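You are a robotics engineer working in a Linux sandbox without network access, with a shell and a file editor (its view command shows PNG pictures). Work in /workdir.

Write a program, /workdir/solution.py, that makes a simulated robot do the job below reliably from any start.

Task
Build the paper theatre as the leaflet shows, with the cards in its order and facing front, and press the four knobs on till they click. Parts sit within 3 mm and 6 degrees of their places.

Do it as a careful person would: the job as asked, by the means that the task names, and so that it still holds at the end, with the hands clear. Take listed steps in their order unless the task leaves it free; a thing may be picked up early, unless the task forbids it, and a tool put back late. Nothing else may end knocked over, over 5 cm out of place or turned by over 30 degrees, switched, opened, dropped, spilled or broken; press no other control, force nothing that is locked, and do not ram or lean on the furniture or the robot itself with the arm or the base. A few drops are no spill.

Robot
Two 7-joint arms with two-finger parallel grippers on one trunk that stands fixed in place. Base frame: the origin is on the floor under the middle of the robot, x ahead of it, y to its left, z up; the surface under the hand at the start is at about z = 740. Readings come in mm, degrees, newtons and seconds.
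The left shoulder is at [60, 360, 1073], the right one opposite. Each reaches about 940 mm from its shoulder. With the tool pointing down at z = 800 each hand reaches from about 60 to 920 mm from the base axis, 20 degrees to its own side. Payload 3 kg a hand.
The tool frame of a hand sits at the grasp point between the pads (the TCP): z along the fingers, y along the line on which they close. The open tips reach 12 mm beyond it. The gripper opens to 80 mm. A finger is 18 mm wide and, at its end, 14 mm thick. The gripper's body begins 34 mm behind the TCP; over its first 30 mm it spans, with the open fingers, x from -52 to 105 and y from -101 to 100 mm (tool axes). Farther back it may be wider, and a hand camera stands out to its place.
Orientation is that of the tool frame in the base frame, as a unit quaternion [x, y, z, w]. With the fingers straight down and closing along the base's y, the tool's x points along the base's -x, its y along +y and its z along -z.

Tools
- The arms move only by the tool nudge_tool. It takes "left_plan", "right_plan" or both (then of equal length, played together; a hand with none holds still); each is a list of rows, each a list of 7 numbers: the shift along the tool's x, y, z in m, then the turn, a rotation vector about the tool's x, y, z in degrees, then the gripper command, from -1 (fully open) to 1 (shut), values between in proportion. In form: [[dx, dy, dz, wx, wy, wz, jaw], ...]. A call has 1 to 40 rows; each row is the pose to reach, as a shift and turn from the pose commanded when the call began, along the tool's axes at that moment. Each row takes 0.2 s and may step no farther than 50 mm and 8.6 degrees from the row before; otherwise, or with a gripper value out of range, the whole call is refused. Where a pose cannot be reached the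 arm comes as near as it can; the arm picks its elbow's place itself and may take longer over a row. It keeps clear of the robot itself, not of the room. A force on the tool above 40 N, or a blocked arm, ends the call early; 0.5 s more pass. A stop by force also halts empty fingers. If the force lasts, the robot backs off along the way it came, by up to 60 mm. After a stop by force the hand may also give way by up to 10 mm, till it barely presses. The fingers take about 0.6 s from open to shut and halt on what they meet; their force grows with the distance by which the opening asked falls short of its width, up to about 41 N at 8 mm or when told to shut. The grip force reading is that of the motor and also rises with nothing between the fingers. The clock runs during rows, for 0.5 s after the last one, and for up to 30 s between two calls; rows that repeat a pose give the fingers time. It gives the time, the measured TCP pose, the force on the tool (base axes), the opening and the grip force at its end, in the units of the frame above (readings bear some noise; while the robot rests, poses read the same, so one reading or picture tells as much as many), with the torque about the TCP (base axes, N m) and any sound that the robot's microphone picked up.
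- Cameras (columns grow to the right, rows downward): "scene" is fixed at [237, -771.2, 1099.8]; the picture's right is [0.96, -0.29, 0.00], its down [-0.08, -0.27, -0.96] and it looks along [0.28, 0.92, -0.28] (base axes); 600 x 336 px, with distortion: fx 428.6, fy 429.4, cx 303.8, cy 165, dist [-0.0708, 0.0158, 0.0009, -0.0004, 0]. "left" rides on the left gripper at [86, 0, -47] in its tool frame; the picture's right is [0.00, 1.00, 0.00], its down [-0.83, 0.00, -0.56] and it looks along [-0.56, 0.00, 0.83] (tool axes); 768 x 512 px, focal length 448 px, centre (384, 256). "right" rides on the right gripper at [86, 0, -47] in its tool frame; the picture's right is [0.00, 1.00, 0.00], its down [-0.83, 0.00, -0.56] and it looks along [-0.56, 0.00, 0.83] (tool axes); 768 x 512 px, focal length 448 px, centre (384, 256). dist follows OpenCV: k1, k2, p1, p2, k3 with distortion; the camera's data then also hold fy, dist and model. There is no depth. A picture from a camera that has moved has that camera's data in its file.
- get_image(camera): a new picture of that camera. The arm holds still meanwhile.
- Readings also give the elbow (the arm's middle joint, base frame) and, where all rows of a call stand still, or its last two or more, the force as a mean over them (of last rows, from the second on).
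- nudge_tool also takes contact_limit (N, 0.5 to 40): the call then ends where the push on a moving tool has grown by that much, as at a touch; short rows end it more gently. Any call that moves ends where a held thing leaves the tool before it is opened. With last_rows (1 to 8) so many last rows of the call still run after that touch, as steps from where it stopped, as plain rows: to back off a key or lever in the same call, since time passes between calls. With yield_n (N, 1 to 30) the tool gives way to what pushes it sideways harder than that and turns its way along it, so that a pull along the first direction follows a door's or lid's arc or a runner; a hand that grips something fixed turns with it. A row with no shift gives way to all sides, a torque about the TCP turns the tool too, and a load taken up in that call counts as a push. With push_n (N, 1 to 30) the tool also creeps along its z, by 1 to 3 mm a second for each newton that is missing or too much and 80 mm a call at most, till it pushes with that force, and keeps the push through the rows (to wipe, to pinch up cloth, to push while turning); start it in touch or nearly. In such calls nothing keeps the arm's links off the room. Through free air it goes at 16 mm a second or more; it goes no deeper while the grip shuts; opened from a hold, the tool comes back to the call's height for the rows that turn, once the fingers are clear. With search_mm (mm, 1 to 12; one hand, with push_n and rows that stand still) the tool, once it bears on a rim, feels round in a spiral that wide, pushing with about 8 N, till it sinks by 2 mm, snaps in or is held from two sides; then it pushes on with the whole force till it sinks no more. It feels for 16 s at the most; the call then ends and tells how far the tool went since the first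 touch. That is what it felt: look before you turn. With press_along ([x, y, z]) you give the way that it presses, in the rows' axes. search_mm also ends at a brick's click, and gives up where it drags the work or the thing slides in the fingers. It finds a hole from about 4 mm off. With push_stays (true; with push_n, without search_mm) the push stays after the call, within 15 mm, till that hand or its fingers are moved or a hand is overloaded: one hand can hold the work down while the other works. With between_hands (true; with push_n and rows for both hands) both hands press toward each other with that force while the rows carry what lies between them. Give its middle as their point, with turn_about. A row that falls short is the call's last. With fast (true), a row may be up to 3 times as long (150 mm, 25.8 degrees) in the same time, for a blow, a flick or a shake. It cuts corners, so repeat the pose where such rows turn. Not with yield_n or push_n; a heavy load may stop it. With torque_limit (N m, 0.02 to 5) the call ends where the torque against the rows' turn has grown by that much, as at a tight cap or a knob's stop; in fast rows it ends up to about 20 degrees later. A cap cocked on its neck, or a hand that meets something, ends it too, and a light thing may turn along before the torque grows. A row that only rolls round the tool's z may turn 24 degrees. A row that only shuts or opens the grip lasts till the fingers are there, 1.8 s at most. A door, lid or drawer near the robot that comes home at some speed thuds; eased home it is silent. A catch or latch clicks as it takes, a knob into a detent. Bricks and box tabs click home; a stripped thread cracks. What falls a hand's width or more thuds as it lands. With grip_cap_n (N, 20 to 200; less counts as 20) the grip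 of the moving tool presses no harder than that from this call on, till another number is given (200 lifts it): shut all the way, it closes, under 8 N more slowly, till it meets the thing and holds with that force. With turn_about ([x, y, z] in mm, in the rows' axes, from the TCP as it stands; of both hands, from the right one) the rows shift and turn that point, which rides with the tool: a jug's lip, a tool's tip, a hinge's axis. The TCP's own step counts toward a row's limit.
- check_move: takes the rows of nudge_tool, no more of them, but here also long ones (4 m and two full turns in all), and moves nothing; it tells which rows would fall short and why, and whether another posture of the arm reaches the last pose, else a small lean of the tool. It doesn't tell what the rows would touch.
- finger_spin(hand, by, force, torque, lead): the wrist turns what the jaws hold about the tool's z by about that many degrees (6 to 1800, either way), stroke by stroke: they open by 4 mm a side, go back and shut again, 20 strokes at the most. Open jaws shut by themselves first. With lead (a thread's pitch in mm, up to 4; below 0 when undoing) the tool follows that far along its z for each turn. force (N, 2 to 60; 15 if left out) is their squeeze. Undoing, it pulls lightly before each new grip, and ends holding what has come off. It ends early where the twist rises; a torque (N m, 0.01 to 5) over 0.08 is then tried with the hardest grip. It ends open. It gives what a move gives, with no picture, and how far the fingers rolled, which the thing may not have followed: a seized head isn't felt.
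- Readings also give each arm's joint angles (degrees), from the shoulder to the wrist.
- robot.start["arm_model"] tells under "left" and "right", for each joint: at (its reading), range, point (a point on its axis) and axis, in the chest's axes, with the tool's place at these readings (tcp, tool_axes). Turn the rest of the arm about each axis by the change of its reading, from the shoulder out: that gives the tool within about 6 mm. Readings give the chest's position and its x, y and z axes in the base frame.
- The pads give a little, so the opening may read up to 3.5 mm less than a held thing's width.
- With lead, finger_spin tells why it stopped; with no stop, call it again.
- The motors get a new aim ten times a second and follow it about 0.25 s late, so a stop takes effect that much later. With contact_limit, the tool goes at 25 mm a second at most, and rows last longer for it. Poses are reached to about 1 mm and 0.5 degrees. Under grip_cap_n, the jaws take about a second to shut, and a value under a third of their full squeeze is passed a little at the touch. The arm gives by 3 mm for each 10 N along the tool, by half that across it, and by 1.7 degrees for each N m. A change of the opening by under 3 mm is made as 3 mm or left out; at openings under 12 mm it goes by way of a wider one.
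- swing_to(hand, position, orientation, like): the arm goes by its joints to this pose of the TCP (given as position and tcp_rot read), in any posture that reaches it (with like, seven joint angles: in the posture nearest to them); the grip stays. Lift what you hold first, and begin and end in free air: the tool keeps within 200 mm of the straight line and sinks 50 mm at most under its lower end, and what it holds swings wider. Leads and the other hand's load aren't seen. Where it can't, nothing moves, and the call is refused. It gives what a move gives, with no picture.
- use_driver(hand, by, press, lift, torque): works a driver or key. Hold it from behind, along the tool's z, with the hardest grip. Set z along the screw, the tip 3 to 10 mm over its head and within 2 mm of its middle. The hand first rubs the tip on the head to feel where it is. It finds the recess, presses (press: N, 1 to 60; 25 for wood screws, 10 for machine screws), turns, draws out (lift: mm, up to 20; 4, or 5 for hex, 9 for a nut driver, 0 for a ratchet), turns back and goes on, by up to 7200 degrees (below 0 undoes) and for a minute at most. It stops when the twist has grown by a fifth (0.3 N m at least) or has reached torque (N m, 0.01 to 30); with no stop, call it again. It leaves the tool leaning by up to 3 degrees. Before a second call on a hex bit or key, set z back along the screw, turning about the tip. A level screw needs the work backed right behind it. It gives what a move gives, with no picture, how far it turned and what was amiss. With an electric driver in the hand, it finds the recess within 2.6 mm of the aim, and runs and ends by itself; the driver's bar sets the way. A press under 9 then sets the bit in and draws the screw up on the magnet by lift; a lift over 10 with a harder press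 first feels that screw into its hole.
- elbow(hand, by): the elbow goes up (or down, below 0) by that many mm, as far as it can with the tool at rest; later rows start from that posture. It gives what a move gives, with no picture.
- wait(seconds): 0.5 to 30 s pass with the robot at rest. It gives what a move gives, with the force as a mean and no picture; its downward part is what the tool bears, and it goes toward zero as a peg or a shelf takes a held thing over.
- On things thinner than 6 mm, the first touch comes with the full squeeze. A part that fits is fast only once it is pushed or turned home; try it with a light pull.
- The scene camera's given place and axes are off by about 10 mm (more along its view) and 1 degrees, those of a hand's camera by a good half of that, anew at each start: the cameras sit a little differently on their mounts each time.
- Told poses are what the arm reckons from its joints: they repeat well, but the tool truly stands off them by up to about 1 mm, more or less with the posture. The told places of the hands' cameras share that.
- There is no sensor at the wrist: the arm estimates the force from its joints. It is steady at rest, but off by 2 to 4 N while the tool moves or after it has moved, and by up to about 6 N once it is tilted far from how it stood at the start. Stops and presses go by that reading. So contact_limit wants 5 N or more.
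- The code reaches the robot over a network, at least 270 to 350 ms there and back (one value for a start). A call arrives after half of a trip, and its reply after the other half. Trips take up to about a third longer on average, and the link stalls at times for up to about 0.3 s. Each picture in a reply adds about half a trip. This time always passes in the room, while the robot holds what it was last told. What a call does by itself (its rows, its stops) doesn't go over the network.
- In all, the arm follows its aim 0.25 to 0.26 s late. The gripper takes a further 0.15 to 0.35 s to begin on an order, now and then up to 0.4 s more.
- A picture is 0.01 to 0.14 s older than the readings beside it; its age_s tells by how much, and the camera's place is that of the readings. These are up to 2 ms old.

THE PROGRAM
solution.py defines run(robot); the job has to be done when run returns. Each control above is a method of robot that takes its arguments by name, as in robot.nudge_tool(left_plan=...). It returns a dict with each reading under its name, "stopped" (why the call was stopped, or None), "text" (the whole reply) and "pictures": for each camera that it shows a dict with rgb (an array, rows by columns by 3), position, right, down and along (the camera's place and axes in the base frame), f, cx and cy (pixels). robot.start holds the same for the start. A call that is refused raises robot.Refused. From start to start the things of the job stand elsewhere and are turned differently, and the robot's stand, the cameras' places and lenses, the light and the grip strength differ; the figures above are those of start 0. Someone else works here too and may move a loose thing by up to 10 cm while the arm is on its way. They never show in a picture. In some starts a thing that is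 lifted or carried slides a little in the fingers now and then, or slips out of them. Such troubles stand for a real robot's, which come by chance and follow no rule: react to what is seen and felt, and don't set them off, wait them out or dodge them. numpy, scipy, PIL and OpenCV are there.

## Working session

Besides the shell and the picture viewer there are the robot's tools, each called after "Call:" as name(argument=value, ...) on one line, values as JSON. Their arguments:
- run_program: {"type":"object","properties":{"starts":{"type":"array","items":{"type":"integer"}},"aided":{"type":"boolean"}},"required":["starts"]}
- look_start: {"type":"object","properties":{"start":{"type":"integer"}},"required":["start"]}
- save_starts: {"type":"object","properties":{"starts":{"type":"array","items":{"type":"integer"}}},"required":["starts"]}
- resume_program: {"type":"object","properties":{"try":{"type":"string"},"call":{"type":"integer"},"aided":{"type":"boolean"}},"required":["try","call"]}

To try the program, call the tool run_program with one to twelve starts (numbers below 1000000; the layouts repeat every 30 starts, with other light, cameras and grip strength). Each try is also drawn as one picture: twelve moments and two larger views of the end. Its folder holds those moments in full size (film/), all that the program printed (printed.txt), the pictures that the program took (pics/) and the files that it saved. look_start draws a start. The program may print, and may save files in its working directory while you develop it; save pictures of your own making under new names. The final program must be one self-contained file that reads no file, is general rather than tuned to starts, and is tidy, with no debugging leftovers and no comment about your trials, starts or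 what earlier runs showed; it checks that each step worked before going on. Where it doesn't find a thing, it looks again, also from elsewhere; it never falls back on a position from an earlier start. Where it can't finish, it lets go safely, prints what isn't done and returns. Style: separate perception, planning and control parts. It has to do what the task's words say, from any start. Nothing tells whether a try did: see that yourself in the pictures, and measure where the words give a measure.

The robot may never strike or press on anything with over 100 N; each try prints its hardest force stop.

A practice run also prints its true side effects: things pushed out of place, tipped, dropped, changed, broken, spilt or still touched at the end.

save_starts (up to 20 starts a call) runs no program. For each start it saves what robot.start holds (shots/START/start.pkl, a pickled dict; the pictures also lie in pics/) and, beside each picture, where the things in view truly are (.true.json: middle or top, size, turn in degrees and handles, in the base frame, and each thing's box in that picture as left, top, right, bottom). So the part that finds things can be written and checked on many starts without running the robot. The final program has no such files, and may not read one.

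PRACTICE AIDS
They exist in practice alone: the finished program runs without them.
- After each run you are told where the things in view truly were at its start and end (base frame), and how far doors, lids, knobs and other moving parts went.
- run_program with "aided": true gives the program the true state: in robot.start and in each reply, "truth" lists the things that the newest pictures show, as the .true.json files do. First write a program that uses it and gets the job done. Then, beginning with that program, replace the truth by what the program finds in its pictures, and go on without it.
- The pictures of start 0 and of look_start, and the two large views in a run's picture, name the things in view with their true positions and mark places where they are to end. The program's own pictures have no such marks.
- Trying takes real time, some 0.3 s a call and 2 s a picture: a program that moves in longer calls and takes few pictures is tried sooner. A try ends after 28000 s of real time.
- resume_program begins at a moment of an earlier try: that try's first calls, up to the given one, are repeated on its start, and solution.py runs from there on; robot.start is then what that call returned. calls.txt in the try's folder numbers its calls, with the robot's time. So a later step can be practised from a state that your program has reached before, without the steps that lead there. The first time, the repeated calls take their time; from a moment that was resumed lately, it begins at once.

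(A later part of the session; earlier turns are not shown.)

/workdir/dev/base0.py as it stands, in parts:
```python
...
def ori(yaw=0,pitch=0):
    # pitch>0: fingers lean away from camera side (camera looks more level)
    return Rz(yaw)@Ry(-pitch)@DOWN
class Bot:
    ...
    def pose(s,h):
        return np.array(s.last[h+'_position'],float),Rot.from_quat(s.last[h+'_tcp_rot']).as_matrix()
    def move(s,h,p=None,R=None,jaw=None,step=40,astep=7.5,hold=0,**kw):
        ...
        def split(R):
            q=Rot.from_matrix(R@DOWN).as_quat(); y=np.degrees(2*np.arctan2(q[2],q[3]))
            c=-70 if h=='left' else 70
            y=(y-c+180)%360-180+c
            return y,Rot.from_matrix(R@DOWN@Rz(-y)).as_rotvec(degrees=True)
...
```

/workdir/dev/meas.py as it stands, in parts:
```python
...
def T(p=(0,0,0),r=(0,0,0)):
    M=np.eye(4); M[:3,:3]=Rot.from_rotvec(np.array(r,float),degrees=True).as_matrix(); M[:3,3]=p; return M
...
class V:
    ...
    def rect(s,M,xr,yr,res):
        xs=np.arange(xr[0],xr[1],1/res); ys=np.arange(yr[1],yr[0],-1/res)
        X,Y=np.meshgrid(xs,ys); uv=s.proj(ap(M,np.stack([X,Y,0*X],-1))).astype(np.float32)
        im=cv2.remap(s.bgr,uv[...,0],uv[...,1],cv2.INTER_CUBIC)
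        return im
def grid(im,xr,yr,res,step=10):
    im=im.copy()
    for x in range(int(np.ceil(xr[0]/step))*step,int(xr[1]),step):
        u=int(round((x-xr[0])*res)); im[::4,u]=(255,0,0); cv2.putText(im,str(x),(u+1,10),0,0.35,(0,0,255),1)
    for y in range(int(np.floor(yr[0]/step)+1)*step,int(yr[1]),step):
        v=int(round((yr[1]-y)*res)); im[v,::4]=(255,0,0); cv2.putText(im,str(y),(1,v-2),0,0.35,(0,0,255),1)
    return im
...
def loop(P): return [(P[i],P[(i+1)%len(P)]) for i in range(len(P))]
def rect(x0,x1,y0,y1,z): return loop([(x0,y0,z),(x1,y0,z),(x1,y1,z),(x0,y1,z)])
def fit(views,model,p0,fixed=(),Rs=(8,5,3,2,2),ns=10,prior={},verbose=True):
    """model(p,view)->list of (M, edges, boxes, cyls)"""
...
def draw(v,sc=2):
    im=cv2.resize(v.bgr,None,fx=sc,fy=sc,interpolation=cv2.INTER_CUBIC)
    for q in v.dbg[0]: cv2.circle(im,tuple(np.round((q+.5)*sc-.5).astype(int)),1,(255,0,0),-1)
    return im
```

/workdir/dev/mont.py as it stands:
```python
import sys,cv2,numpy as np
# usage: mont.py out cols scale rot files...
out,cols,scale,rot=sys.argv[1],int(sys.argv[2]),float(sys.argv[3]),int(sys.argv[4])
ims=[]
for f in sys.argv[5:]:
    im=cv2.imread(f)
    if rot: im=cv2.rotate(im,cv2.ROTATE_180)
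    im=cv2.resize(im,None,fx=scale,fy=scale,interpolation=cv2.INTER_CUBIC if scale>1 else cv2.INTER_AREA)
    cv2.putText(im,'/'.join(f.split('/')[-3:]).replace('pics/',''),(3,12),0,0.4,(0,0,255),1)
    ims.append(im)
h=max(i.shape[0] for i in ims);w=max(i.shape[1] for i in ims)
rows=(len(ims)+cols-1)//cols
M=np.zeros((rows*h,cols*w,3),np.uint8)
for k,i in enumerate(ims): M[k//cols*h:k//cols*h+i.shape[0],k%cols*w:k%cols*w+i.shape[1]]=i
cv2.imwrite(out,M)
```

View /workdir/pics/a.jpg

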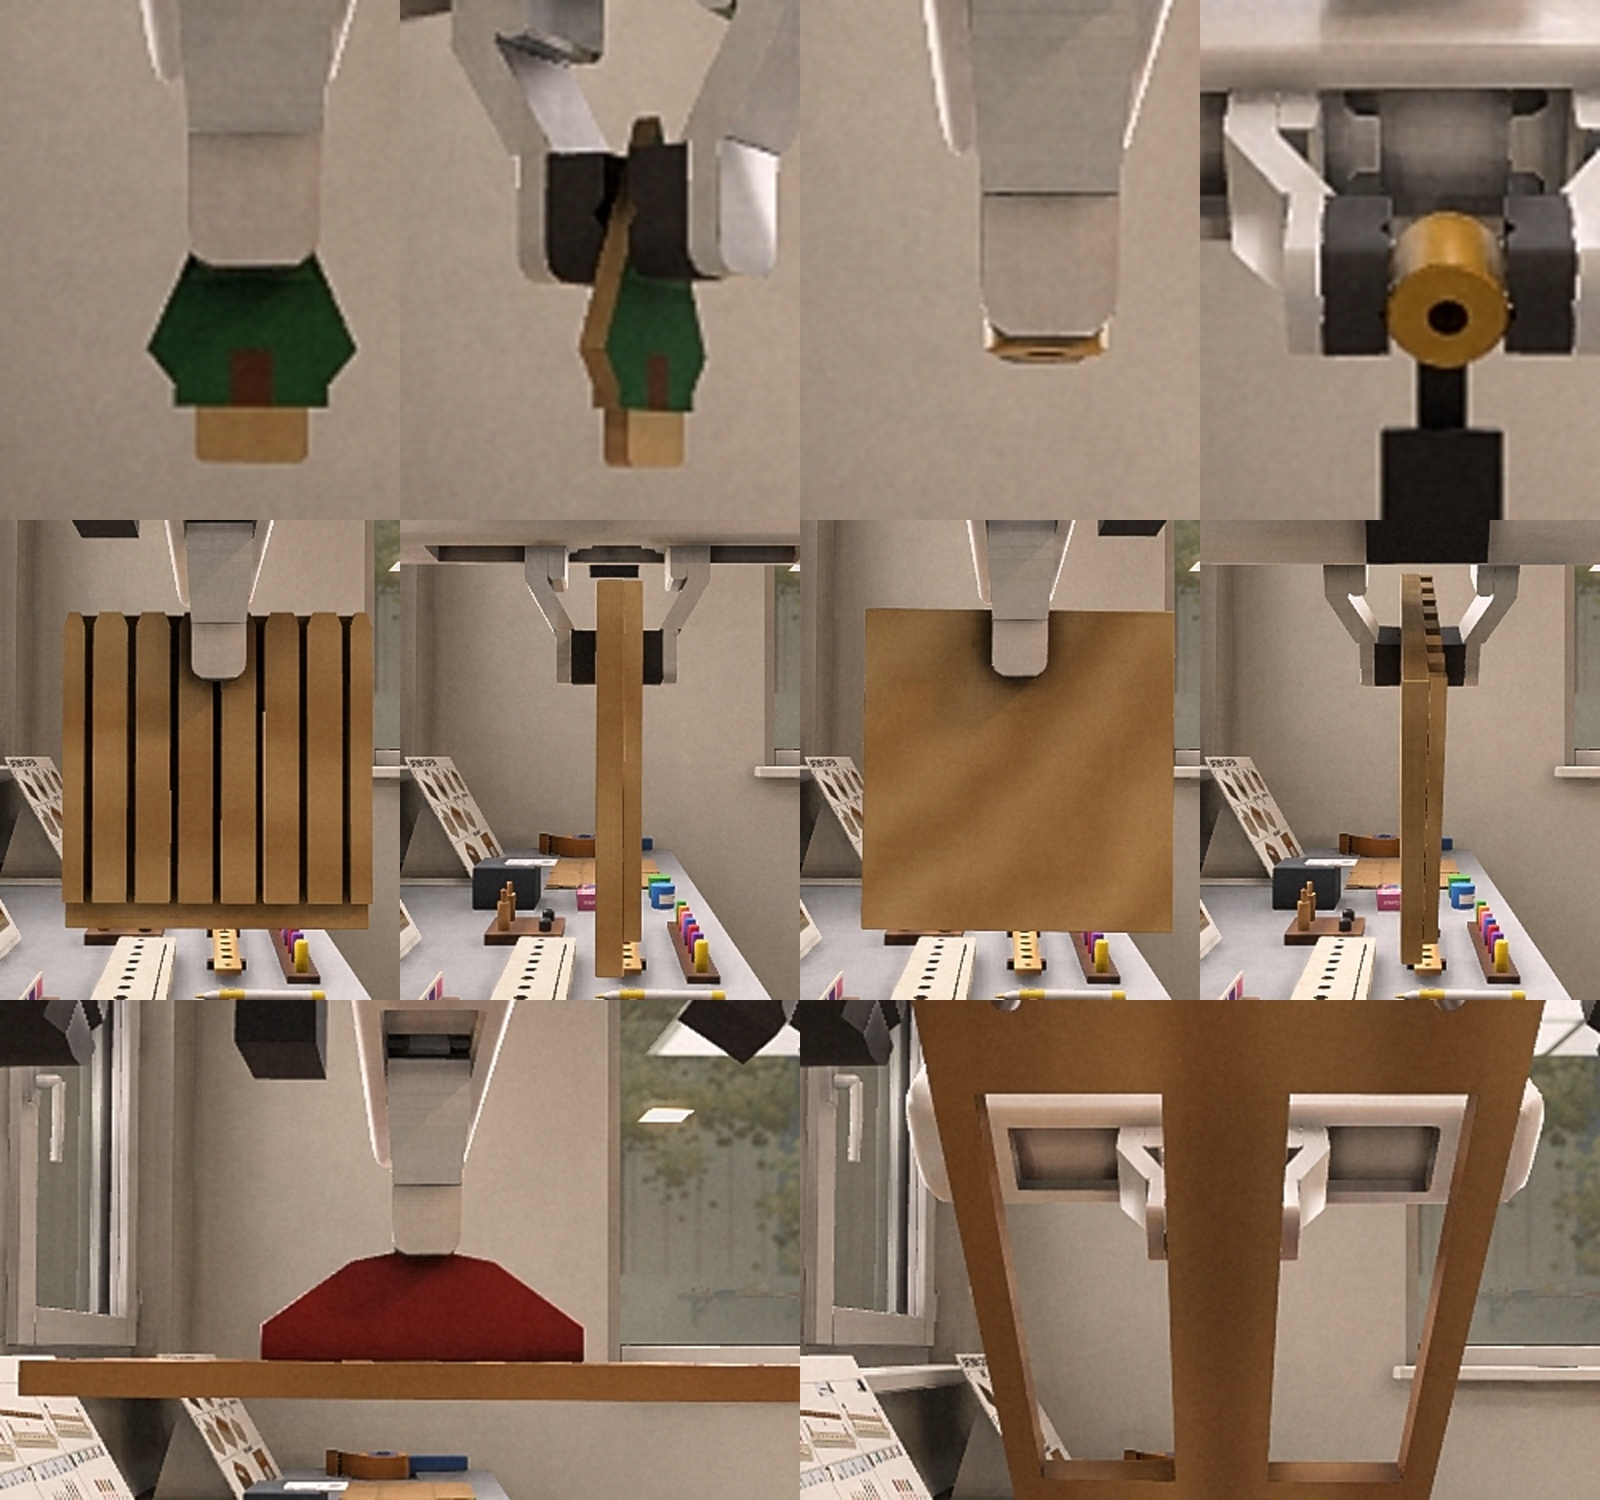

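View /workdir/pics/b.jpg

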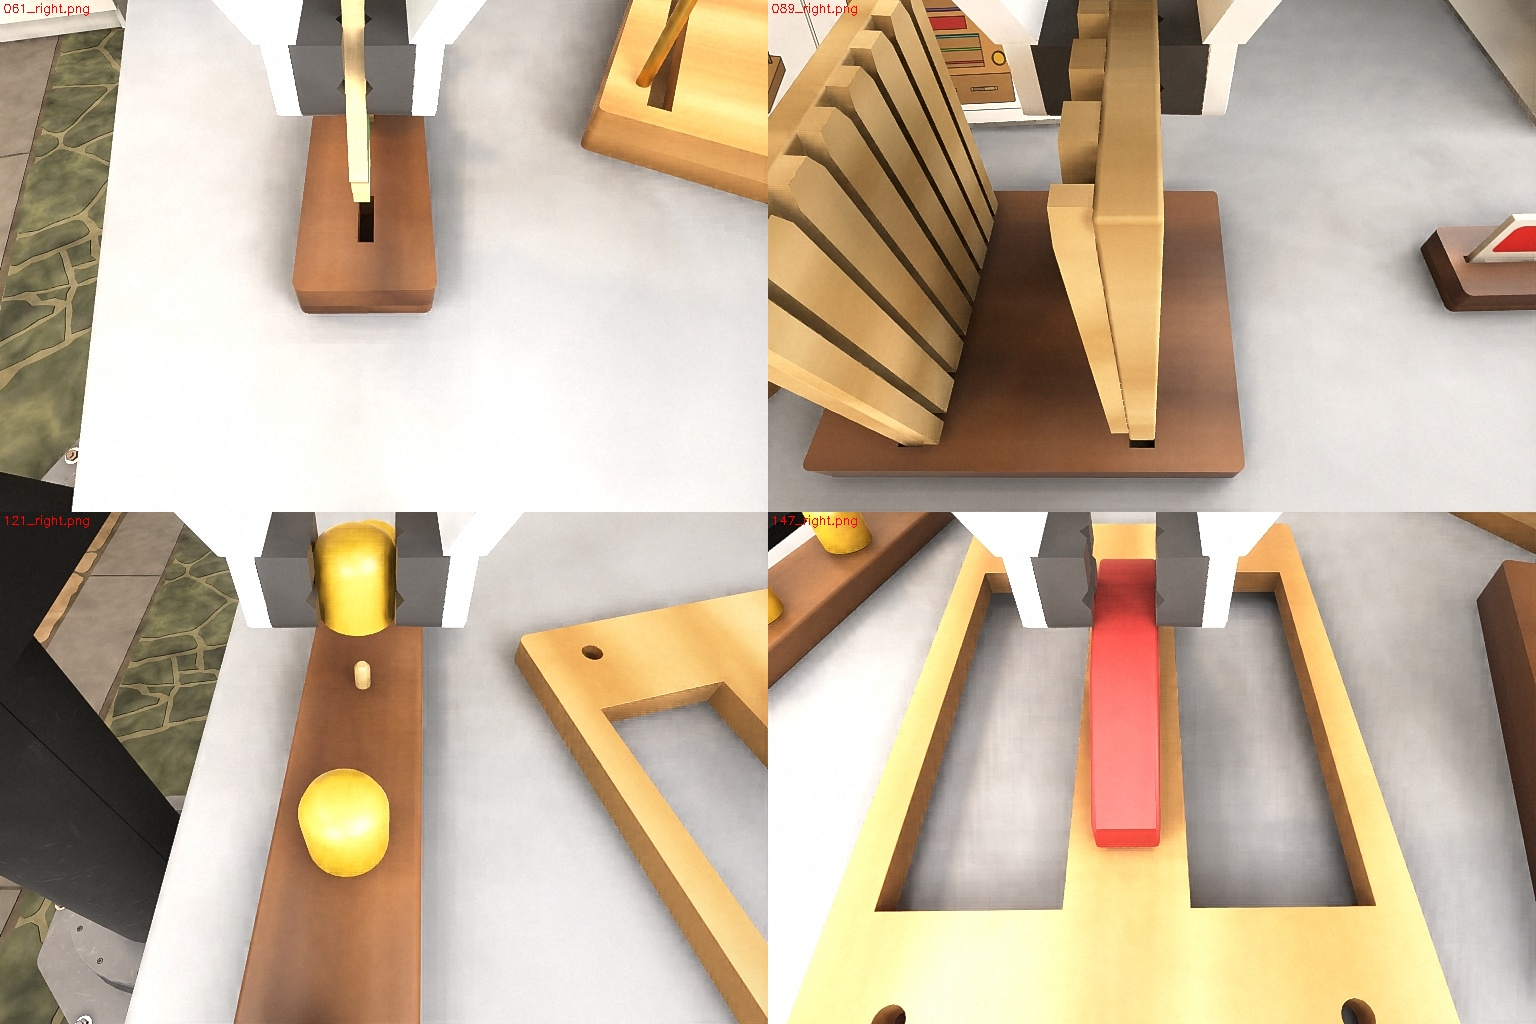

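```bash
cd /workdir; cat dev/base0.py > solution.py; cat >> solution.py <<'E'
def run(robot):
    b=Bot(robot)
    h='right'
    b.move(h,[600,-50,950],ori(0))
    p0,R0=b.pose(h); tot=np.zeros(3)
    def step(d,n=1,hold=0,j=-1,**kw):
        nonlocal tot
        d=np.array(d,float); tot=tot+d
        rows=[[*map(float,R0.T@d*k/n/1000),0,0,0,j] for k in range(1,n+1)]
        b.last=robot.nudge_tool(right_plan=rows+[rows[-1]]*hold,**kw)
        p,R=b.pose(h)
        print('X',d,n,hold,kw,'dev',(p-p0-tot).round(2),Rot.from_matrix(R@R0.T).as_rotvec(degrees=True).round(2),b.last['right_contact_force'],b.last['time_s'],b.last['stopped'])
    for i in range(3): step([0,0,0])
    for i in range(6): step([0.1,0,0])
    for i in range(4): step([0,0.3,0])
    for i in range(4): step([0,-0.3,0],hold=3)
    for i in range(3): step([0,0,-1])
    for i in range(4): step([0,0,-5],5)
    for i in range(4): step([0,0,5],5,contact_limit=10)
    for i in range(4): step([0,0,-5],5,hold=5)
    for i in range(3): step([0,0,30],2)
    for i in range(3): step([0,0,0],3,j=0.2*i)
    for i in range(3): step([0,0,0],3,push_n=5)
    print(b.last['text'][-400:])
    r=robot.check_move(right_plan=[[-0.1,0,0,0,0,0,0],[-0.4,0,0,0,0,0,0]]); print(r)
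E
cat > dev/t3.py <<'E'
from meas import *
d='/workdir/runs/007_start0/pics/'
L=[V(d+f+'_left.png') for f in '003 006 008 011 014'.split()]; Rr=[V(d+f+'_right.png') for f in '000 018 020 023 025 028'.split()]
def model(p,v):
    M=T([p['x'],p['y'],740+p['z']],[0,0,p['yaw']]); h=p['h']
    E=rect(-90,90,-80,80,h)
    B=[((-90,-80,0),(90,80,h))]
    if p['full']:
        E+=rect(-90,90,-80,80,0)
    for sx in (-1,0,1): E+=rect(sx*p['sx']-p['sl']/2,sx*p['sx']+p['sl']/2,p['sy']-p['sw']/2,p['sy']+p['sw']/2,h)
    for sx in (-1,1): E+=rect(sx*p['wx']-p['ww']/2,sx*p['wx']+p['ww']/2,p['wy']-p['wl']/2,p['wy']+p['wl']/2,h)
    C=[(a*p['px'],p['pc']+b*p['py'],p['pr'],h+10,132) for a in(-1,1) for b in(-1,1)]
    return [(M,E,B,C)]
p=dict(full=0,x=593,y=35,z=0,yaw=140,h=14,sx=52,sl=16.6,sy=-62,sw=4.6,wx=70.5,ww=8.6,wy=16,wl=108.6,px=78.5,pc=16,py=42,pr=2.5)
geo=list(p)
for c in 'lr':
    for k in 'tx ty tz rx ry rz k'.split(): p[c+k]=0
    p[c+'f']=1
pr=dict(x=.3,y=.3,z=.2,lf=.05,rf=.05,lk=.1,rk=.1)
p=fit(L+Rr,model,p,fixed=geo+['lf','rf','lk','rk'],Rs=(30,20,14,8,5,3),prior={c+k:(5 if k[0]=='t' else 1) for c in 'lr' for k in 'tx ty tz rx ry rz'.split()})
q=fit(L+Rr,model,p,fixed=['full','z','lf','rf','lk','rk'],Rs=(4,3,2,2),prior=pr)
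print([round(float(np.median(abs(v.res))),2) for v in L+Rr])
q=fit(L+Rr,model,q,fixed=['full','z'],Rs=(3,2,2),prior=pr)
print([round(float(np.median(abs(v.res))),2) for v in L+Rr])
json.dump(q,open('cal0.json','w'))
cv2.imwrite('../pics/a.jpg',draw(L[2]))
E
cd dev; time python3 t3.py
```

```text
n 3435 med 0.57
{'ltx': 6.98, 'lty': -5.83, 'ltz': -2.79, 'lrx': -1.74, 'lry': -0.34, 'lrz': -0.28, 'rtx': -4.43, 'rty': 1.55, 'rtz': 0.85, 'rrx': 0.5, 'rry': -0.53, 'rrz': 0.25}
n 3470 med 0.176
{'x': 592.15, 'y': 34.7, 'yaw': 140.12, 'h': 18.4, 'sx': 51.95, 'sl': 16.27, 'sy': -61.95, 'sw': 4.14, 'wx': 70.42, 'ww': 8.13, 'wy': 16.0, 'wl': 108.43, 'px': 77.71, 'pc': 15.96, 'py': 41.97, 'pr': 2.42, 'ltx': 4.19, 'lty': 1.92, 'ltz': -5.34, 'lrx': -0.67, 'lry': 0.16, 'lrz': -0.41, 'rtx': -5.99, 'rty': 3.0, 'rtz': -1.67, 'rrx': 0.5, 'rry': -0.31, 'rrz': 0.27}
[0.11, 0.1, 0.11, 0.07, 0.31, 0.06, 0.57, 0.14, 1.56, 1.57, 0.31]
n 3472 med 0.175
{'x': 592.14, 'y': 34.69, 'yaw': 140.12, 'h': 18.41, 'sx': 51.96, 'sl': 16.27, 'sy': -61.97, 'sw': 4.15, 'wx': 70.44, 'ww': 8.13, 'wy': 16.0, 'wl': 108.45, 'px': 77.69, 'pc': 15.96, 'py': 41.97, 'pr': 2.42, 'ltx': 4.16, 'lty': 1.91, 'ltz': -5.06, 'lrx': -0.67, 'lry': 0.17, 'lrz': -0.4, 'lk': 0.0083, 'lf': 0.9981, 'rtx': -5.94, 'rty': 2.93, 'rtz': -1.35, 'rrx': 0.49, 'rry': -0.32, 'rrz': 0.27, 'rk': -0.0001, 'rf': 0.9989}
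[0.11, 0.11, 0.11, 0.08, 0.31, 0.06, 0.57, 0.15, 1.6, 1.57, 0.31]
real	0m8.274s
user	0m15.138s
sys	0m0.162s
```

Call:
run_program(starts=[0])

```text
start 0: the program ran to its end; ended at 67 s after 43 calls; force stops 0; side effects: none; picture: runs/008_start0/film.png
truly, at the start (base frame, mm): theatre stage middle [593.0, 35.0, 809.0], turned 140.0 degrees; side wall middle [638.0, -155.0, 801.0], turned -91.0 degrees; side wall middle [636.0, -225.0, 801.0], turned 89.0 degrees; sky card middle [699.0, 252.0, 795.0], turned -93.0 degrees; cloud card middle [493.0, 262.0, 795.0], turned -93.0 degrees; mountain card middle [617.0, 256.0, 795.0], turned -93.0 degrees; hill card middle [450.0, 265.0, 795.0], turned -93.0 degrees; lake card middle [576.0, 258.0, 795.0], turned -93.0 degrees; meadow card middle [657.0, 254.0, 795.0], turned -93.0 degrees; curtain card middle [535.0, 260.0, 795.0], turned -93.0 degrees; theatre roof middle [469.0, -206.0, 760.0], turned -75.0 degrees; tree figure middle [383.0, 8.0, 771.0], turned -104.0 degrees; house figure middle [411.0, 114.0, 767.0], turned -104.0 degrees; boat figure middle [397.0, 61.0, 769.0], turned -104.0 degrees; roof knob middle [348.0, -110.0, 759.0], turned -96.0 degrees; roof knob middle [343.0, -155.0, 759.0], turned -96.0 degrees
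truly, at the end (base frame, mm): theatre stage middle [552.0, 53.0, 809.0], turned 140.0 degrees; side wall middle [638.0, -155.0, 801.0], turned -91.0 degrees; side wall middle [636.0, -225.0, 801.0], turned 89.0 degrees; sky card middle [699.0, 252.0, 795.0], turned -93.0 degrees; cloud card middle [493.0, 262.0, 795.0], turned -93.0 degrees; mountain card middle [617.0, 256.0, 795.0], turned -93.0 degrees; hill card middle [450.0, 265.0, 795.0], turned -93.0 degrees; lake card middle [576.0, 258.0, 795.0], turned -93.0 degrees; meadow card middle [657.0, 254.0, 795.0], turned -93.0 degrees; curtain card middle [535.0, 260.0, 795.0], turned -93.0 degrees; theatre roof middle [469.0, -206.0, 760.0], turned -75.0 degrees; tree figure middle [383.0, 8.0, 771.0], turned -104.0 degrees; house figure middle [411.0, 114.0, 767.0], turned -104.0 degrees; boat figure middle [397.0, 61.0, 769.0], turned -104.0 degrees; roof knob middle [348.0, -110.0, 759.0], turned -96.0 degrees; roof knob middle [343.0, -155.0, 759.0], turned -96.0 degrees
dev [0.5 0.1 0.5] [ 0.11 -0.11  0.  ] [-1.2, 1.4, -1.0] 31.1 None
X [ 0.  0. -5.] 5 0 {} dev [0.4 0.2 0.5] [0.11 0.   0.  ] [-1.4, 0.2, -0.8] 33.0 None
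X [0. 0. 5.] 5 0 {'contact_limit': 10} dev [0.7 0.3 0.1] [ 0.23 -0.11  0.  ] [-0.1, -0.2, -0.9] 34.9 None
X [0. 0. 5.] 5 0 {'contact_limit': 10} dev [0.5 0.3 0. ] [ 0.11 -0.11  0.  ] [-0.4, 0.9, -0.9] 36.7 None
X [0. 0. 5.] 5 0 {'contact_limit': 10} dev [0. 0. 0.] [ 0.11 -0.11  0.  ] [0.1, 0.6, -0.5] 38.6 None
X [0. 0. 5.] 5 0 {'contact_limit': 10} dev [ 0.  -0.1  0.4] [ 0.23 -0.11  0.  ] [0.3, 0.6, -0.9] 40.5 None
X [ 0.  0. -5.] 5 5 {} dev [0.  0.2 0.7] [ 0.11 -0.11  0.  ] [-0.5, 0.9, -0.7] 43.4 None
X [ 0.  0. -5.] 5 5 {} dev [0.2 0.3 0.9] [ 0.11 -0.11  0.  ] [0.1, 0.4, -0.4] 46.2 None
X [ 0.  0. -5.] 5 5 {} dev [0.1 0.3 0.7] [ 0.11 -0.11  0.  ] [0.2, 0.1, 0.8] 49.1 None
X [ 0.  0. -5.] 5 5 {} dev [0.  0.5 0.8] [ 0.11 -0.11  0.  ] [0.8, 0.2, 1.3] 52.0 None
X [ 0.  0. 30.] 2 0 {} dev [-0.2 -0.1  0.3] [0.11 0.   0.  ] [-1.7, -1.2, 1.3] 53.3 None
X [ 0.  0. 30.] 2 0 {} dev [ 0.1 -0.3  0.1] [0.11 0.   0.  ] [-1.2, -1.3, 2.0] 54.5 None
X [ 0.  0. 30.] 2 0 {} dev [ 0.  -0.4  0.2] [ 0.23 -0.11  0.  ] [-0.5, 1.3, 0.6] 55.8 None
X [0. 0. 0.] 3 0 {} dev [-0.1 -0.4  0.1] [ 0.11 -0.11  0.  ] [-0.5, 1.2, 0.8] 57.9 None
X [0. 0. 0.] 3 0 {} dev [-0.1 -0.4  0.1] [ 0.11 -0.11  0.  ] [-0.5, 1.2, 0.8] 59.7 None
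X [0. 0. 0.] 3 0 {} dev [-0.1 -0.4  0.1] [ 0.11 -0.11  0.  ] [-0.4, 1.2, 0.8] 61.6 None
X [0. 0. 0.] 3 0 {'push_n': 5} dev [ 0.  -0.2 -9. ] [0.11 0.   0.  ] [-1.0, 1.3, 1.8] 63.6 None
X [0. 0. 0.] 3 0 {'push_n': 5} dev [ -0.2  -0.3 -12.3] [0.11 0.   0.  ] [-0.9, 0.4, 1.6] 65.1 None
X [0. 0. 0.] 3 0 {'push_n': 5} dev [ -0.2  -0.5 -14.6] [0.11 0.   0.  ] [-0.8, 0.8, 1.3] 66.6 None
e: [-0.8, 0.8, 1.3]
right_mean force: [-0.85, 0.64, 1.33]
right_ft_torque: [-0.02, -0.09, -0.07]
right_width: 80.0
right_grip_force: 0.1
right_joint angles: [21.4, 16.7, 9.2, 107.0, -3.2, 56.5, 31.9]
right_elbow: [213.2, -285.9, 1352.1]
right joints allow a turn about the tool's z of: [90.0, -250.0]
chest position: [0.0, -0.2, 1073.1]
chest axes: [[1.0, 0.0, 0.0], [0.0, 1.0, 0.0], [0.0, 0.0, 1.0]]
{'stopped': None, 'text': 'right hand would fall short: row 2 (row 2: the arm is stretched; short by 209.0 mm and 0.0 degrees; no clear posture reaches the last pose from here)', 'right hand would fall short': 'row 2 (row 2: the arm is stretched; short by 209.0 mm and 0.0 degrees; no clear posture reaches the last pose from here)', 'pictures': {}}
```

```bash
cd /workdir; grep '^X' runs/008_start0/printed.txt | head -24 | sed 's/None//; s/{}//'
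```

```text
X [0. 0. 0.] 1 0  dev [ 0.1 -0.1  0. ] [ 0.11 -0.11  0.  ] [-1.4, 0.3, 0.2] 2.8 
X [0. 0. 0.] 1 0  dev [ 0.1 -0.1  0. ] [ 0.11 -0.11  0.  ] [-1.4, 0.3, 0.2] 3.9 
X [0. 0. 0.] 1 0  dev [ 0.1 -0.1  0. ] [ 0.11 -0.11  0.  ] [-1.3, 0.3, 0.2] 4.9 
X [0.1 0.  0. ] 1 0  dev [ 0.  -0.1  0. ] [ 0.11 -0.11  0.  ] [-1.4, 0.3, 0.2] 6.0 
X [0.1 0.  0. ] 1 0  dev [-0.1 -0.1  0. ] [ 0.11 -0.11  0.  ] [-1.4, 0.4, 0.2] 7.0 
X [0.1 0.  0. ] 1 0  dev [-0.2 -0.1  0. ] [ 0.11 -0.11  0.  ] [-1.4, 0.3, 0.2] 8.1 
X [0.1 0.  0. ] 1 0  dev [-0.3 -0.1  0. ] [ 0.11 -0.11  0.  ] [-1.3, 0.4, 0.2] 9.2 
X [0.1 0.  0. ] 1 0  dev [-0.4 -0.1  0. ] [ 0.11 -0.11  0.  ] [-1.4, 0.4, 0.2] 10.2 
X [0.1 0.  0. ] 1 0  dev [-0.5 -0.1  0. ] [ 0.11 -0.11  0.  ] [-1.3, 0.4, 0.2] 11.3 
X [0.  0.3 0. ] 1 0  dev [-0.5 -0.4  0. ] [ 0.11 -0.11  0.  ] [-1.3, 0.4, 0.2] 12.4 
X [0.  0.3 0. ] 1 0  dev [0.  0.5 0.1] [ 0.11 -0.11  0.  ] [-1.4, 1.1, -0.2] 13.4 
X [0.  0.3 0. ] 1 0  dev [ 0.  -0.7  0.3] [ 0.11 -0.11  0.  ] [-1.1, 1.0, 0.0] 14.5 
X [0.  0.3 0. ] 1 0  dev [0.2 0.3 0.2] [ 0.11 -0.11  0.  ] [-1.1, 1.1, -0.2] 15.6 
X [ 0.  -0.3  0. ] 1 3  dev [0.3 0.5 0.3] [ 0.11 -0.11  0.  ] [-1.1, 1.2, -0.2] 17.3 
X [ 0.  -0.3  0. ] 1 3  dev [ 0.  -0.4  0.7] [ 0.11 -0.11  0.  ] [-1.0, 0.9, -0.6] 19.0 
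X [ 0.  -0.3  0. ] 1 3  dev [ 0.  -0.1  0.7] [ 0.11 -0.11  0.  ] [-1.1, 0.9, -0.6] 20.6 
X [ 0.  -0.3  0. ] 1 3  dev [0.  0.2 0.7] [ 0.11 -0.11  0.  ] [-1.0, 1.0, -0.5] 22.3 
X [ 0.  0. -1.] 1 0  dev [-0.1  0.5  0.2] [ 0.11 -0.11  0.  ] [-0.9, 0.8, -0.4] 23.4 
X [ 0.  0. -1.] 1 0  dev [-0.2  0.4  0.3] [ 0.11 -0.11  0.  ] [-0.5, 0.8, 0.0] 24.4 
X [ 0.  0. -1.] 1 0  dev [0.  0.3 0.3] [ 0.11 -0.11  0.  ] [-0.4, 1.0, 0.2] 25.5 
X [ 0.  0. -5.] 5 0  dev [ 0.5 -0.2  0.5] [ 0.11 -0.11  0.  ] [-0.5, 2.0, -0.9] 27.4 
X [ 0.  0. -5.] 5 0  dev [ 0.2 -0.1  0.7] [ 0.11 -0.11  0.  ] [-0.6, 1.8, -1.4] 29.2 
X [ 0.  0. -5.] 5 0  dev [0.5 0.1 0.5] [ 0.11 -0.11  0.  ] [-1.2, 1.4, -1.0] 31.1 
X [ 0.  0. -5.] 5 0  dev [0.4 0.2 0.5] [0.11 0.   0.  ] [-1.4, 0.2, -0.8] 33.0 
```

View /workdir/pics/a.jpg

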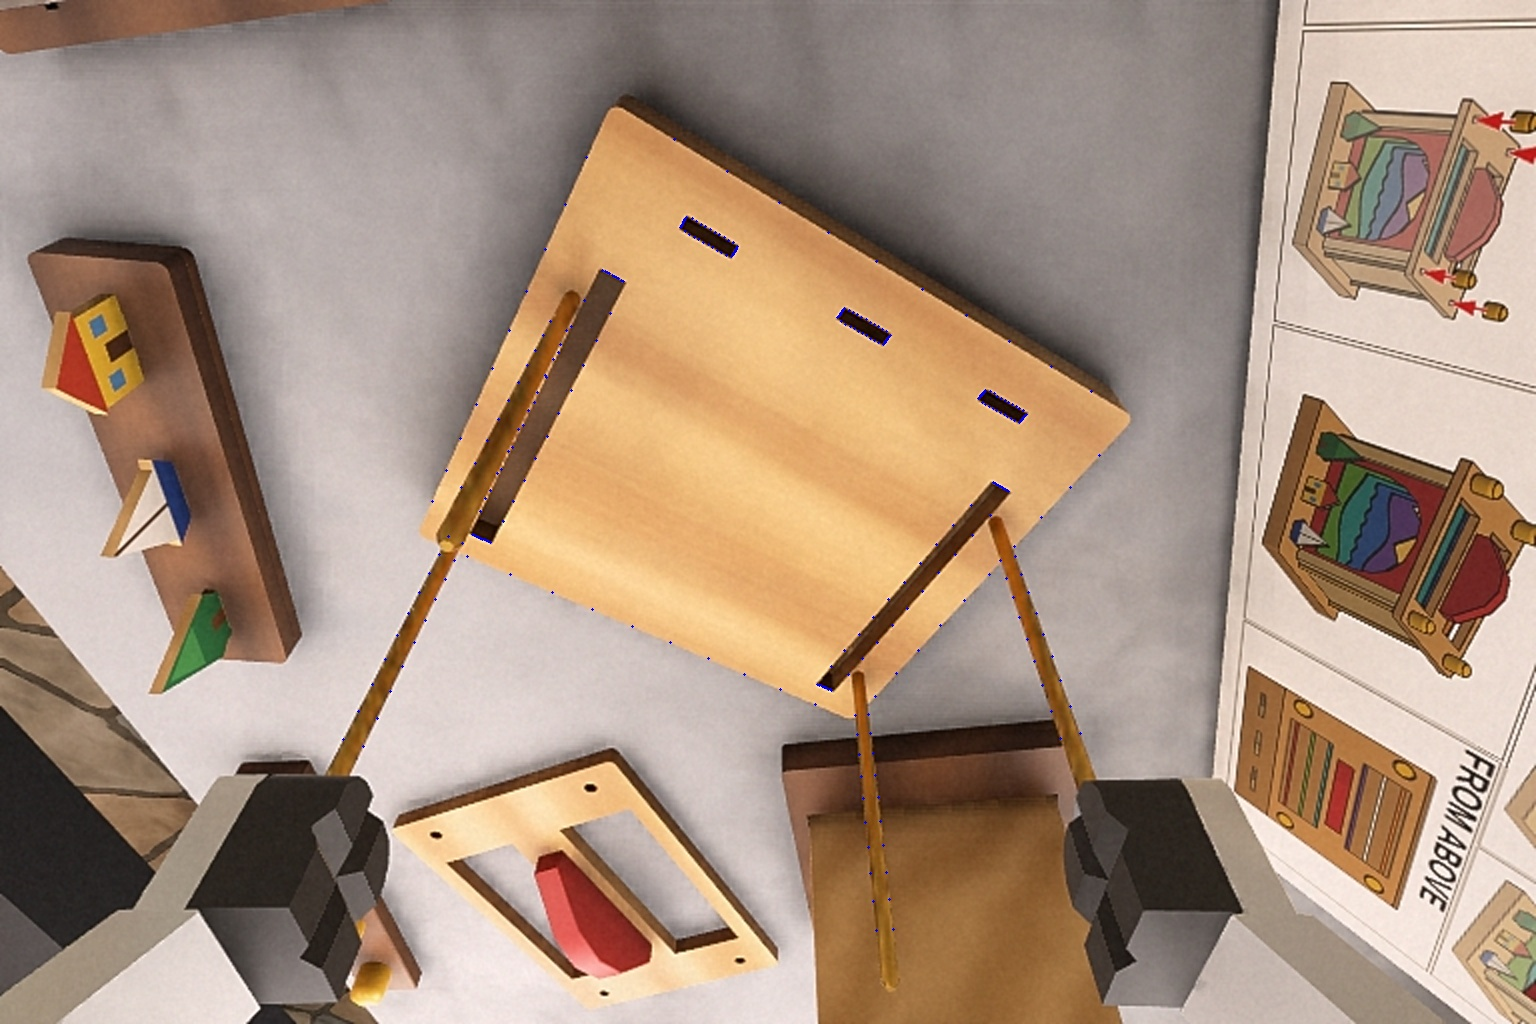

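```bash
cd /workdir/dev; cat >> meas.py <<'E'
def CV(f):
    p=json.load(open('/workdir/dev/cal0.json')); v=V('/workdir/runs/'+f.replace('/','_start0/pics/')+'.png'); c=v.cam[0]
    v.X=T([p.get(c+k,0) for k in ('tx','ty','tz')],[p.get(c+k,0) for k in ('rx','ry','rz')]); v.T0=v.T; v.T=v.T@v.X; v.X=np.eye(4)
    return v
E
cat > t4.py <<'E'
from meas import *
def UP(p,yaw): return T(p,[0,0,yaw])@T([0,0,0],[90,0,0])
def R(f,M,xr,yr,res,step=10): return grid(CV(f).rect(M,xr,yr,res),xr,yr,res,step)
a=R('005/010_left',UP([397,61,740],-104)@T([0,0,2]),(-80,80),(5,65),10,5)
b=R('007/065_left',UP([480,-100,1050],180)@T([0,0,2]),(-25,25),(-45,5),10,5)
c=R('007/092_left',UP([480,-100,1050],180)@T([0,0,6.5]),(-55,55),(-10,15),10,5)
d=R('007/092_left',UP([480,-100,1050],180)@T([0,0,6.5]),(-55,55),(-105,-80),10,5)
e=R('007/150_left',UP([480,-100,1050],180)@T([0,0,7]),(-50,50),(-35,15),8,5)
f=R('007/042_left',UP([480,-100,1050],180)@T([0,0,9]),(-50,50),(-15,35),8,5)
cv2.imwrite('../pics/a.jpg',np.vstack([a,np.hstack([b,np.vstack([c,d])]),np.hstack([e,f])]))
def show(name,v,model,p,fixed=(),Rs=(12,8,5,3,2,2)):
    print(name); return fit(v,model,p,fixed=fixed,Rs=Rs)
def slab(p,v):
    M=T([p['x'],p['y'],740],[0,0,p['yaw']]); a,b,h=p['a']/2,p['b']/2,p['h']
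    return [(M,rect(-a,a,-b,b,h)+rect(-a,a,-b,b,0),[((-a,-b,-5),(a,b,h))],[])]
show('fig stand',[CV('005/010_left'),CV('005/012_left'),CV('005/025_right')],slab,dict(x=397,y=61,yaw=-104,a=150,b=38,h=14))
show('knob strip',[CV('005/040_right'),CV('005/043_right')],slab,dict(x=341,y=-178,yaw=-96,a=175,b=30,h=10))
show('wall stand',[CV('005/028_right'),CV('005/030_right'),CV('005/033_right'),CV('005/038_right')],slab,dict(x=637,y=-190,yaw=-91,a=148,b=124,h=14))
show('rack',[CV('005/002_left'),CV('005/005_left'),CV('005/007_left'),CV('007/014_left')],slab,dict(x=575,y=258,yaw=-93,a=155,b=280,h=20))
def roof(p,v):
    M=T([p['x'],p['y'],740+p['z']],[0,0,p['yaw']]); h=p['h']
    E=rect(-90,90,-60,60,h)+rect(-90,90,-60,60,0)+rect(-p['wx'],p['wx'],p['w0'],p['w1'],h)+rect(-p['wx'],p['wx'],-p['w0'],-p['w1'],h)
    for a in(-1,1):
        for b in(-1,1): E+=loop([(a*p['hx']+p['r']*np.cos(t),b*p['hy']+p['r']*np.sin(t),h) for t in np.arange(12)*np.pi/6])
    return [(M,E,[((-90,-60,-5),(90,60,h)),((-42,-7,0),(42,7,30))],[])]
show('roof',[CV('005/035_right'),CV('005/038_right'),CV('005/043_right')],roof,dict(x=469,y=-206,z=0,yaw=-75,h=8,wx=58,w0=10,w1=50,hx=77.7,hy=42,r=3))
E
python3 t4.py
```

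```text
fig stand
n 97 med 0.187
{'x': 396.93, 'y': 62.26, 'yaw': -104.09, 'a': 155.33, 'b': 41.49, 'h': 14.08}
knob strip
n 93 med 0.241
{'x': 340.43, 'y': -178.23, 'yaw': -95.82, 'a': 178.98, 'b': 31.73, 'h': 9.02}
wall stand
n 174 med 0.315
{'x': 636.71, 'y': -191.17, 'yaw': -91.3, 'a': 150.11, 'b': 124.86, 'h': 14.48}
rack
n 139 med 0.174
{'x': 578.99, 'y': 257.47, 'yaw': -92.6, 'a': 150.02, 'b': 277.89, 'h': 16.82}
roof
n 1682 med 0.239
{'x': 468.29, 'y': -206.46, 'z': -0.39, 'yaw': -75.09, 'h': 7.84, 'wx': 57.92, 'w0': 6.33, 'w1': 50.92, 'hx': 77.64, 'hy': 41.92, 'r': 2.92}
```

View /workdir/pics/a.jpg

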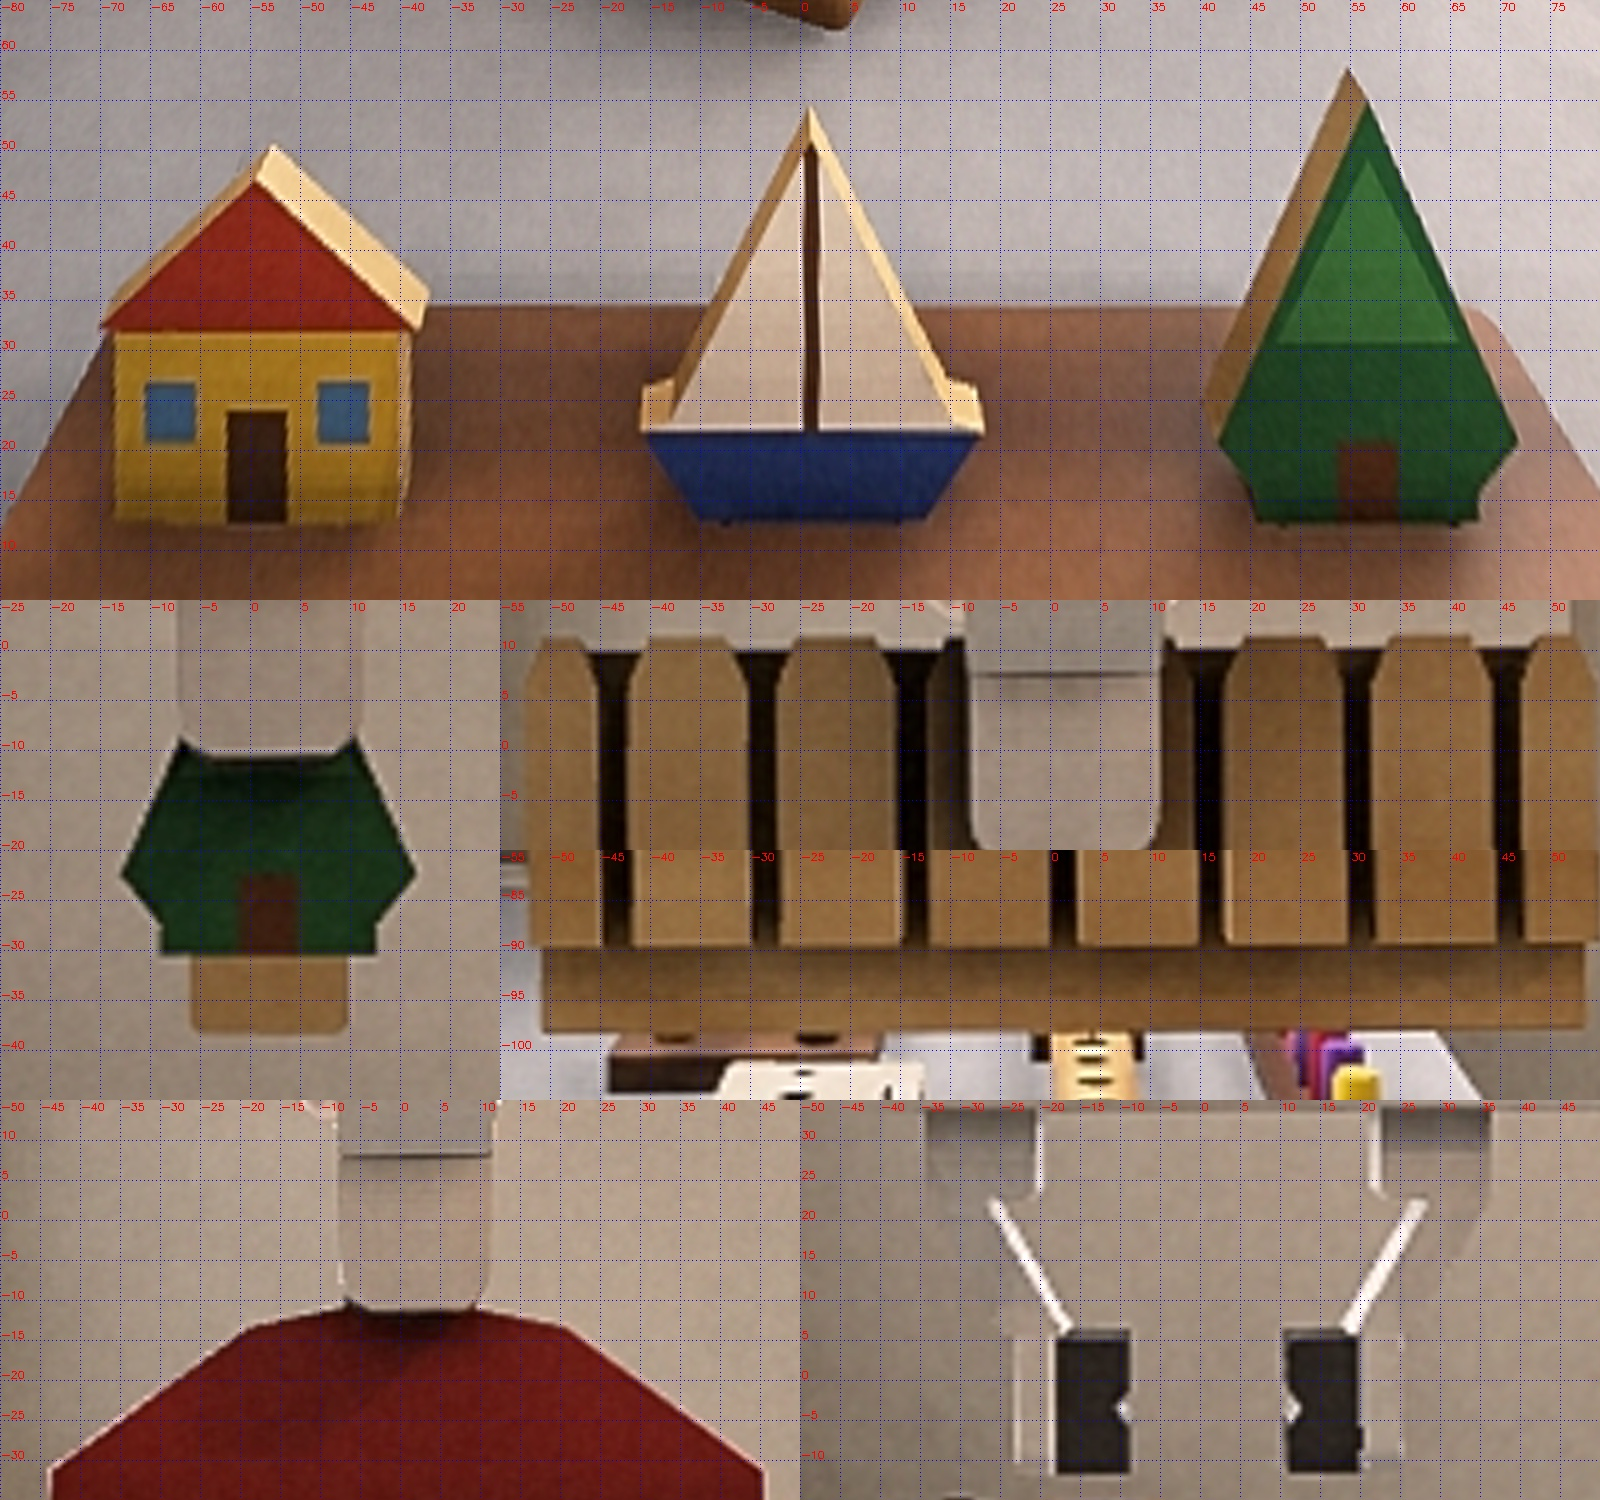

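```bash
cd /workdir; grep ' move ' runs/007_start0/printed.txt | sed -n '73,78p' | sed 's/ q \[[^]]*\]//; s/stop None//'; cd runs/007_start0/pics; python3 ../../../dev/mont.py /workdir/pics/b.jpg 2 0.7 1 142_right.png 145_right.png 147_right.png 154_right.png; cd /workdir/dev; cat > t5.py <<'E'
from meas import *
def UP(p,yaw): return T(p,[0,0,yaw])@T([0,0,0],[90,0,0])
def R(f,M,xr,yr,res,step=10): return grid(CV(f).rect(M,xr,yr,res),xr,yr,res,step)
a=R('005/035_right',T([468.3,-206.5,747.6],[0,0,-75.1]),(-100,100),(-65,65),4)
b=R('005/005_left',UP([450,265,745],-92.6),(-100,100),(-15,115),4)
c=R('005/002_left',T([576,257.5,757],[0,0,-2.6]),(-160,160),(-90,90),2.5,20)
d=R('005/028_right',T([636.7,-191,754],[0,0,-91.3]),(-133.3,133.3),(-75,75),3)
cv2.imwrite('../pics/a.jpg',np.vstack([np.hstack([a,b]),np.hstack([c,d])]))
E
python3 t5.py
```

```text
right move [ 469. -206.  818.] err [-0.2  0.3  0.4] ang [ 0.    0.   -0.05] F [-0.3, 0.6, 0.8] T [-0.09, -0.08, -0.12] w 36.0 0.2  t 205.1 []
right move [ 469. -206.  768.] err [ 0.4  0.2 -0.4] ang [ 0.09 -0.07 -0.05] F [0.0, 1.5, 0.8] T [-0.09, 0.03, 0.02] w 36.0 0.0  t 207.0 []
right move [ 469. -206.  768.] err [ 0.1  0.  -0.4] ang [ 0.    0.   -0.05] F [-0.1, 1.5, 0.8] T [-0.08, 0.01, 0.01] w 36.0 0.0  t 208.0 []
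right move [ 469.1 -206.   767.6] err [0. 0. 0.] ang [0.   0.   0.41] F [1.1, 0.4, 1.8] T [0.13, 0.31, -0.05] w 13.9 41.4  t 211.0 []
right move [ 469. -206.  793.] err [-0.3 -0.2  0.1] ang [-0.16 -0.02 -0.05] F [1.7, 2.9, -1.6] T [-0.23, 0.09, -0.05] w 13.0 41.4  t 213.1 []
right move [ 469. -206. 1000.] err [-0.4 -0.7  0.5] ang [-0.09  0.07 -0.21] F [-0.1, 0.6, -1.7] T [0.04, 0.03, -0.01] w 13.0 41.1  t 215.7 []
```

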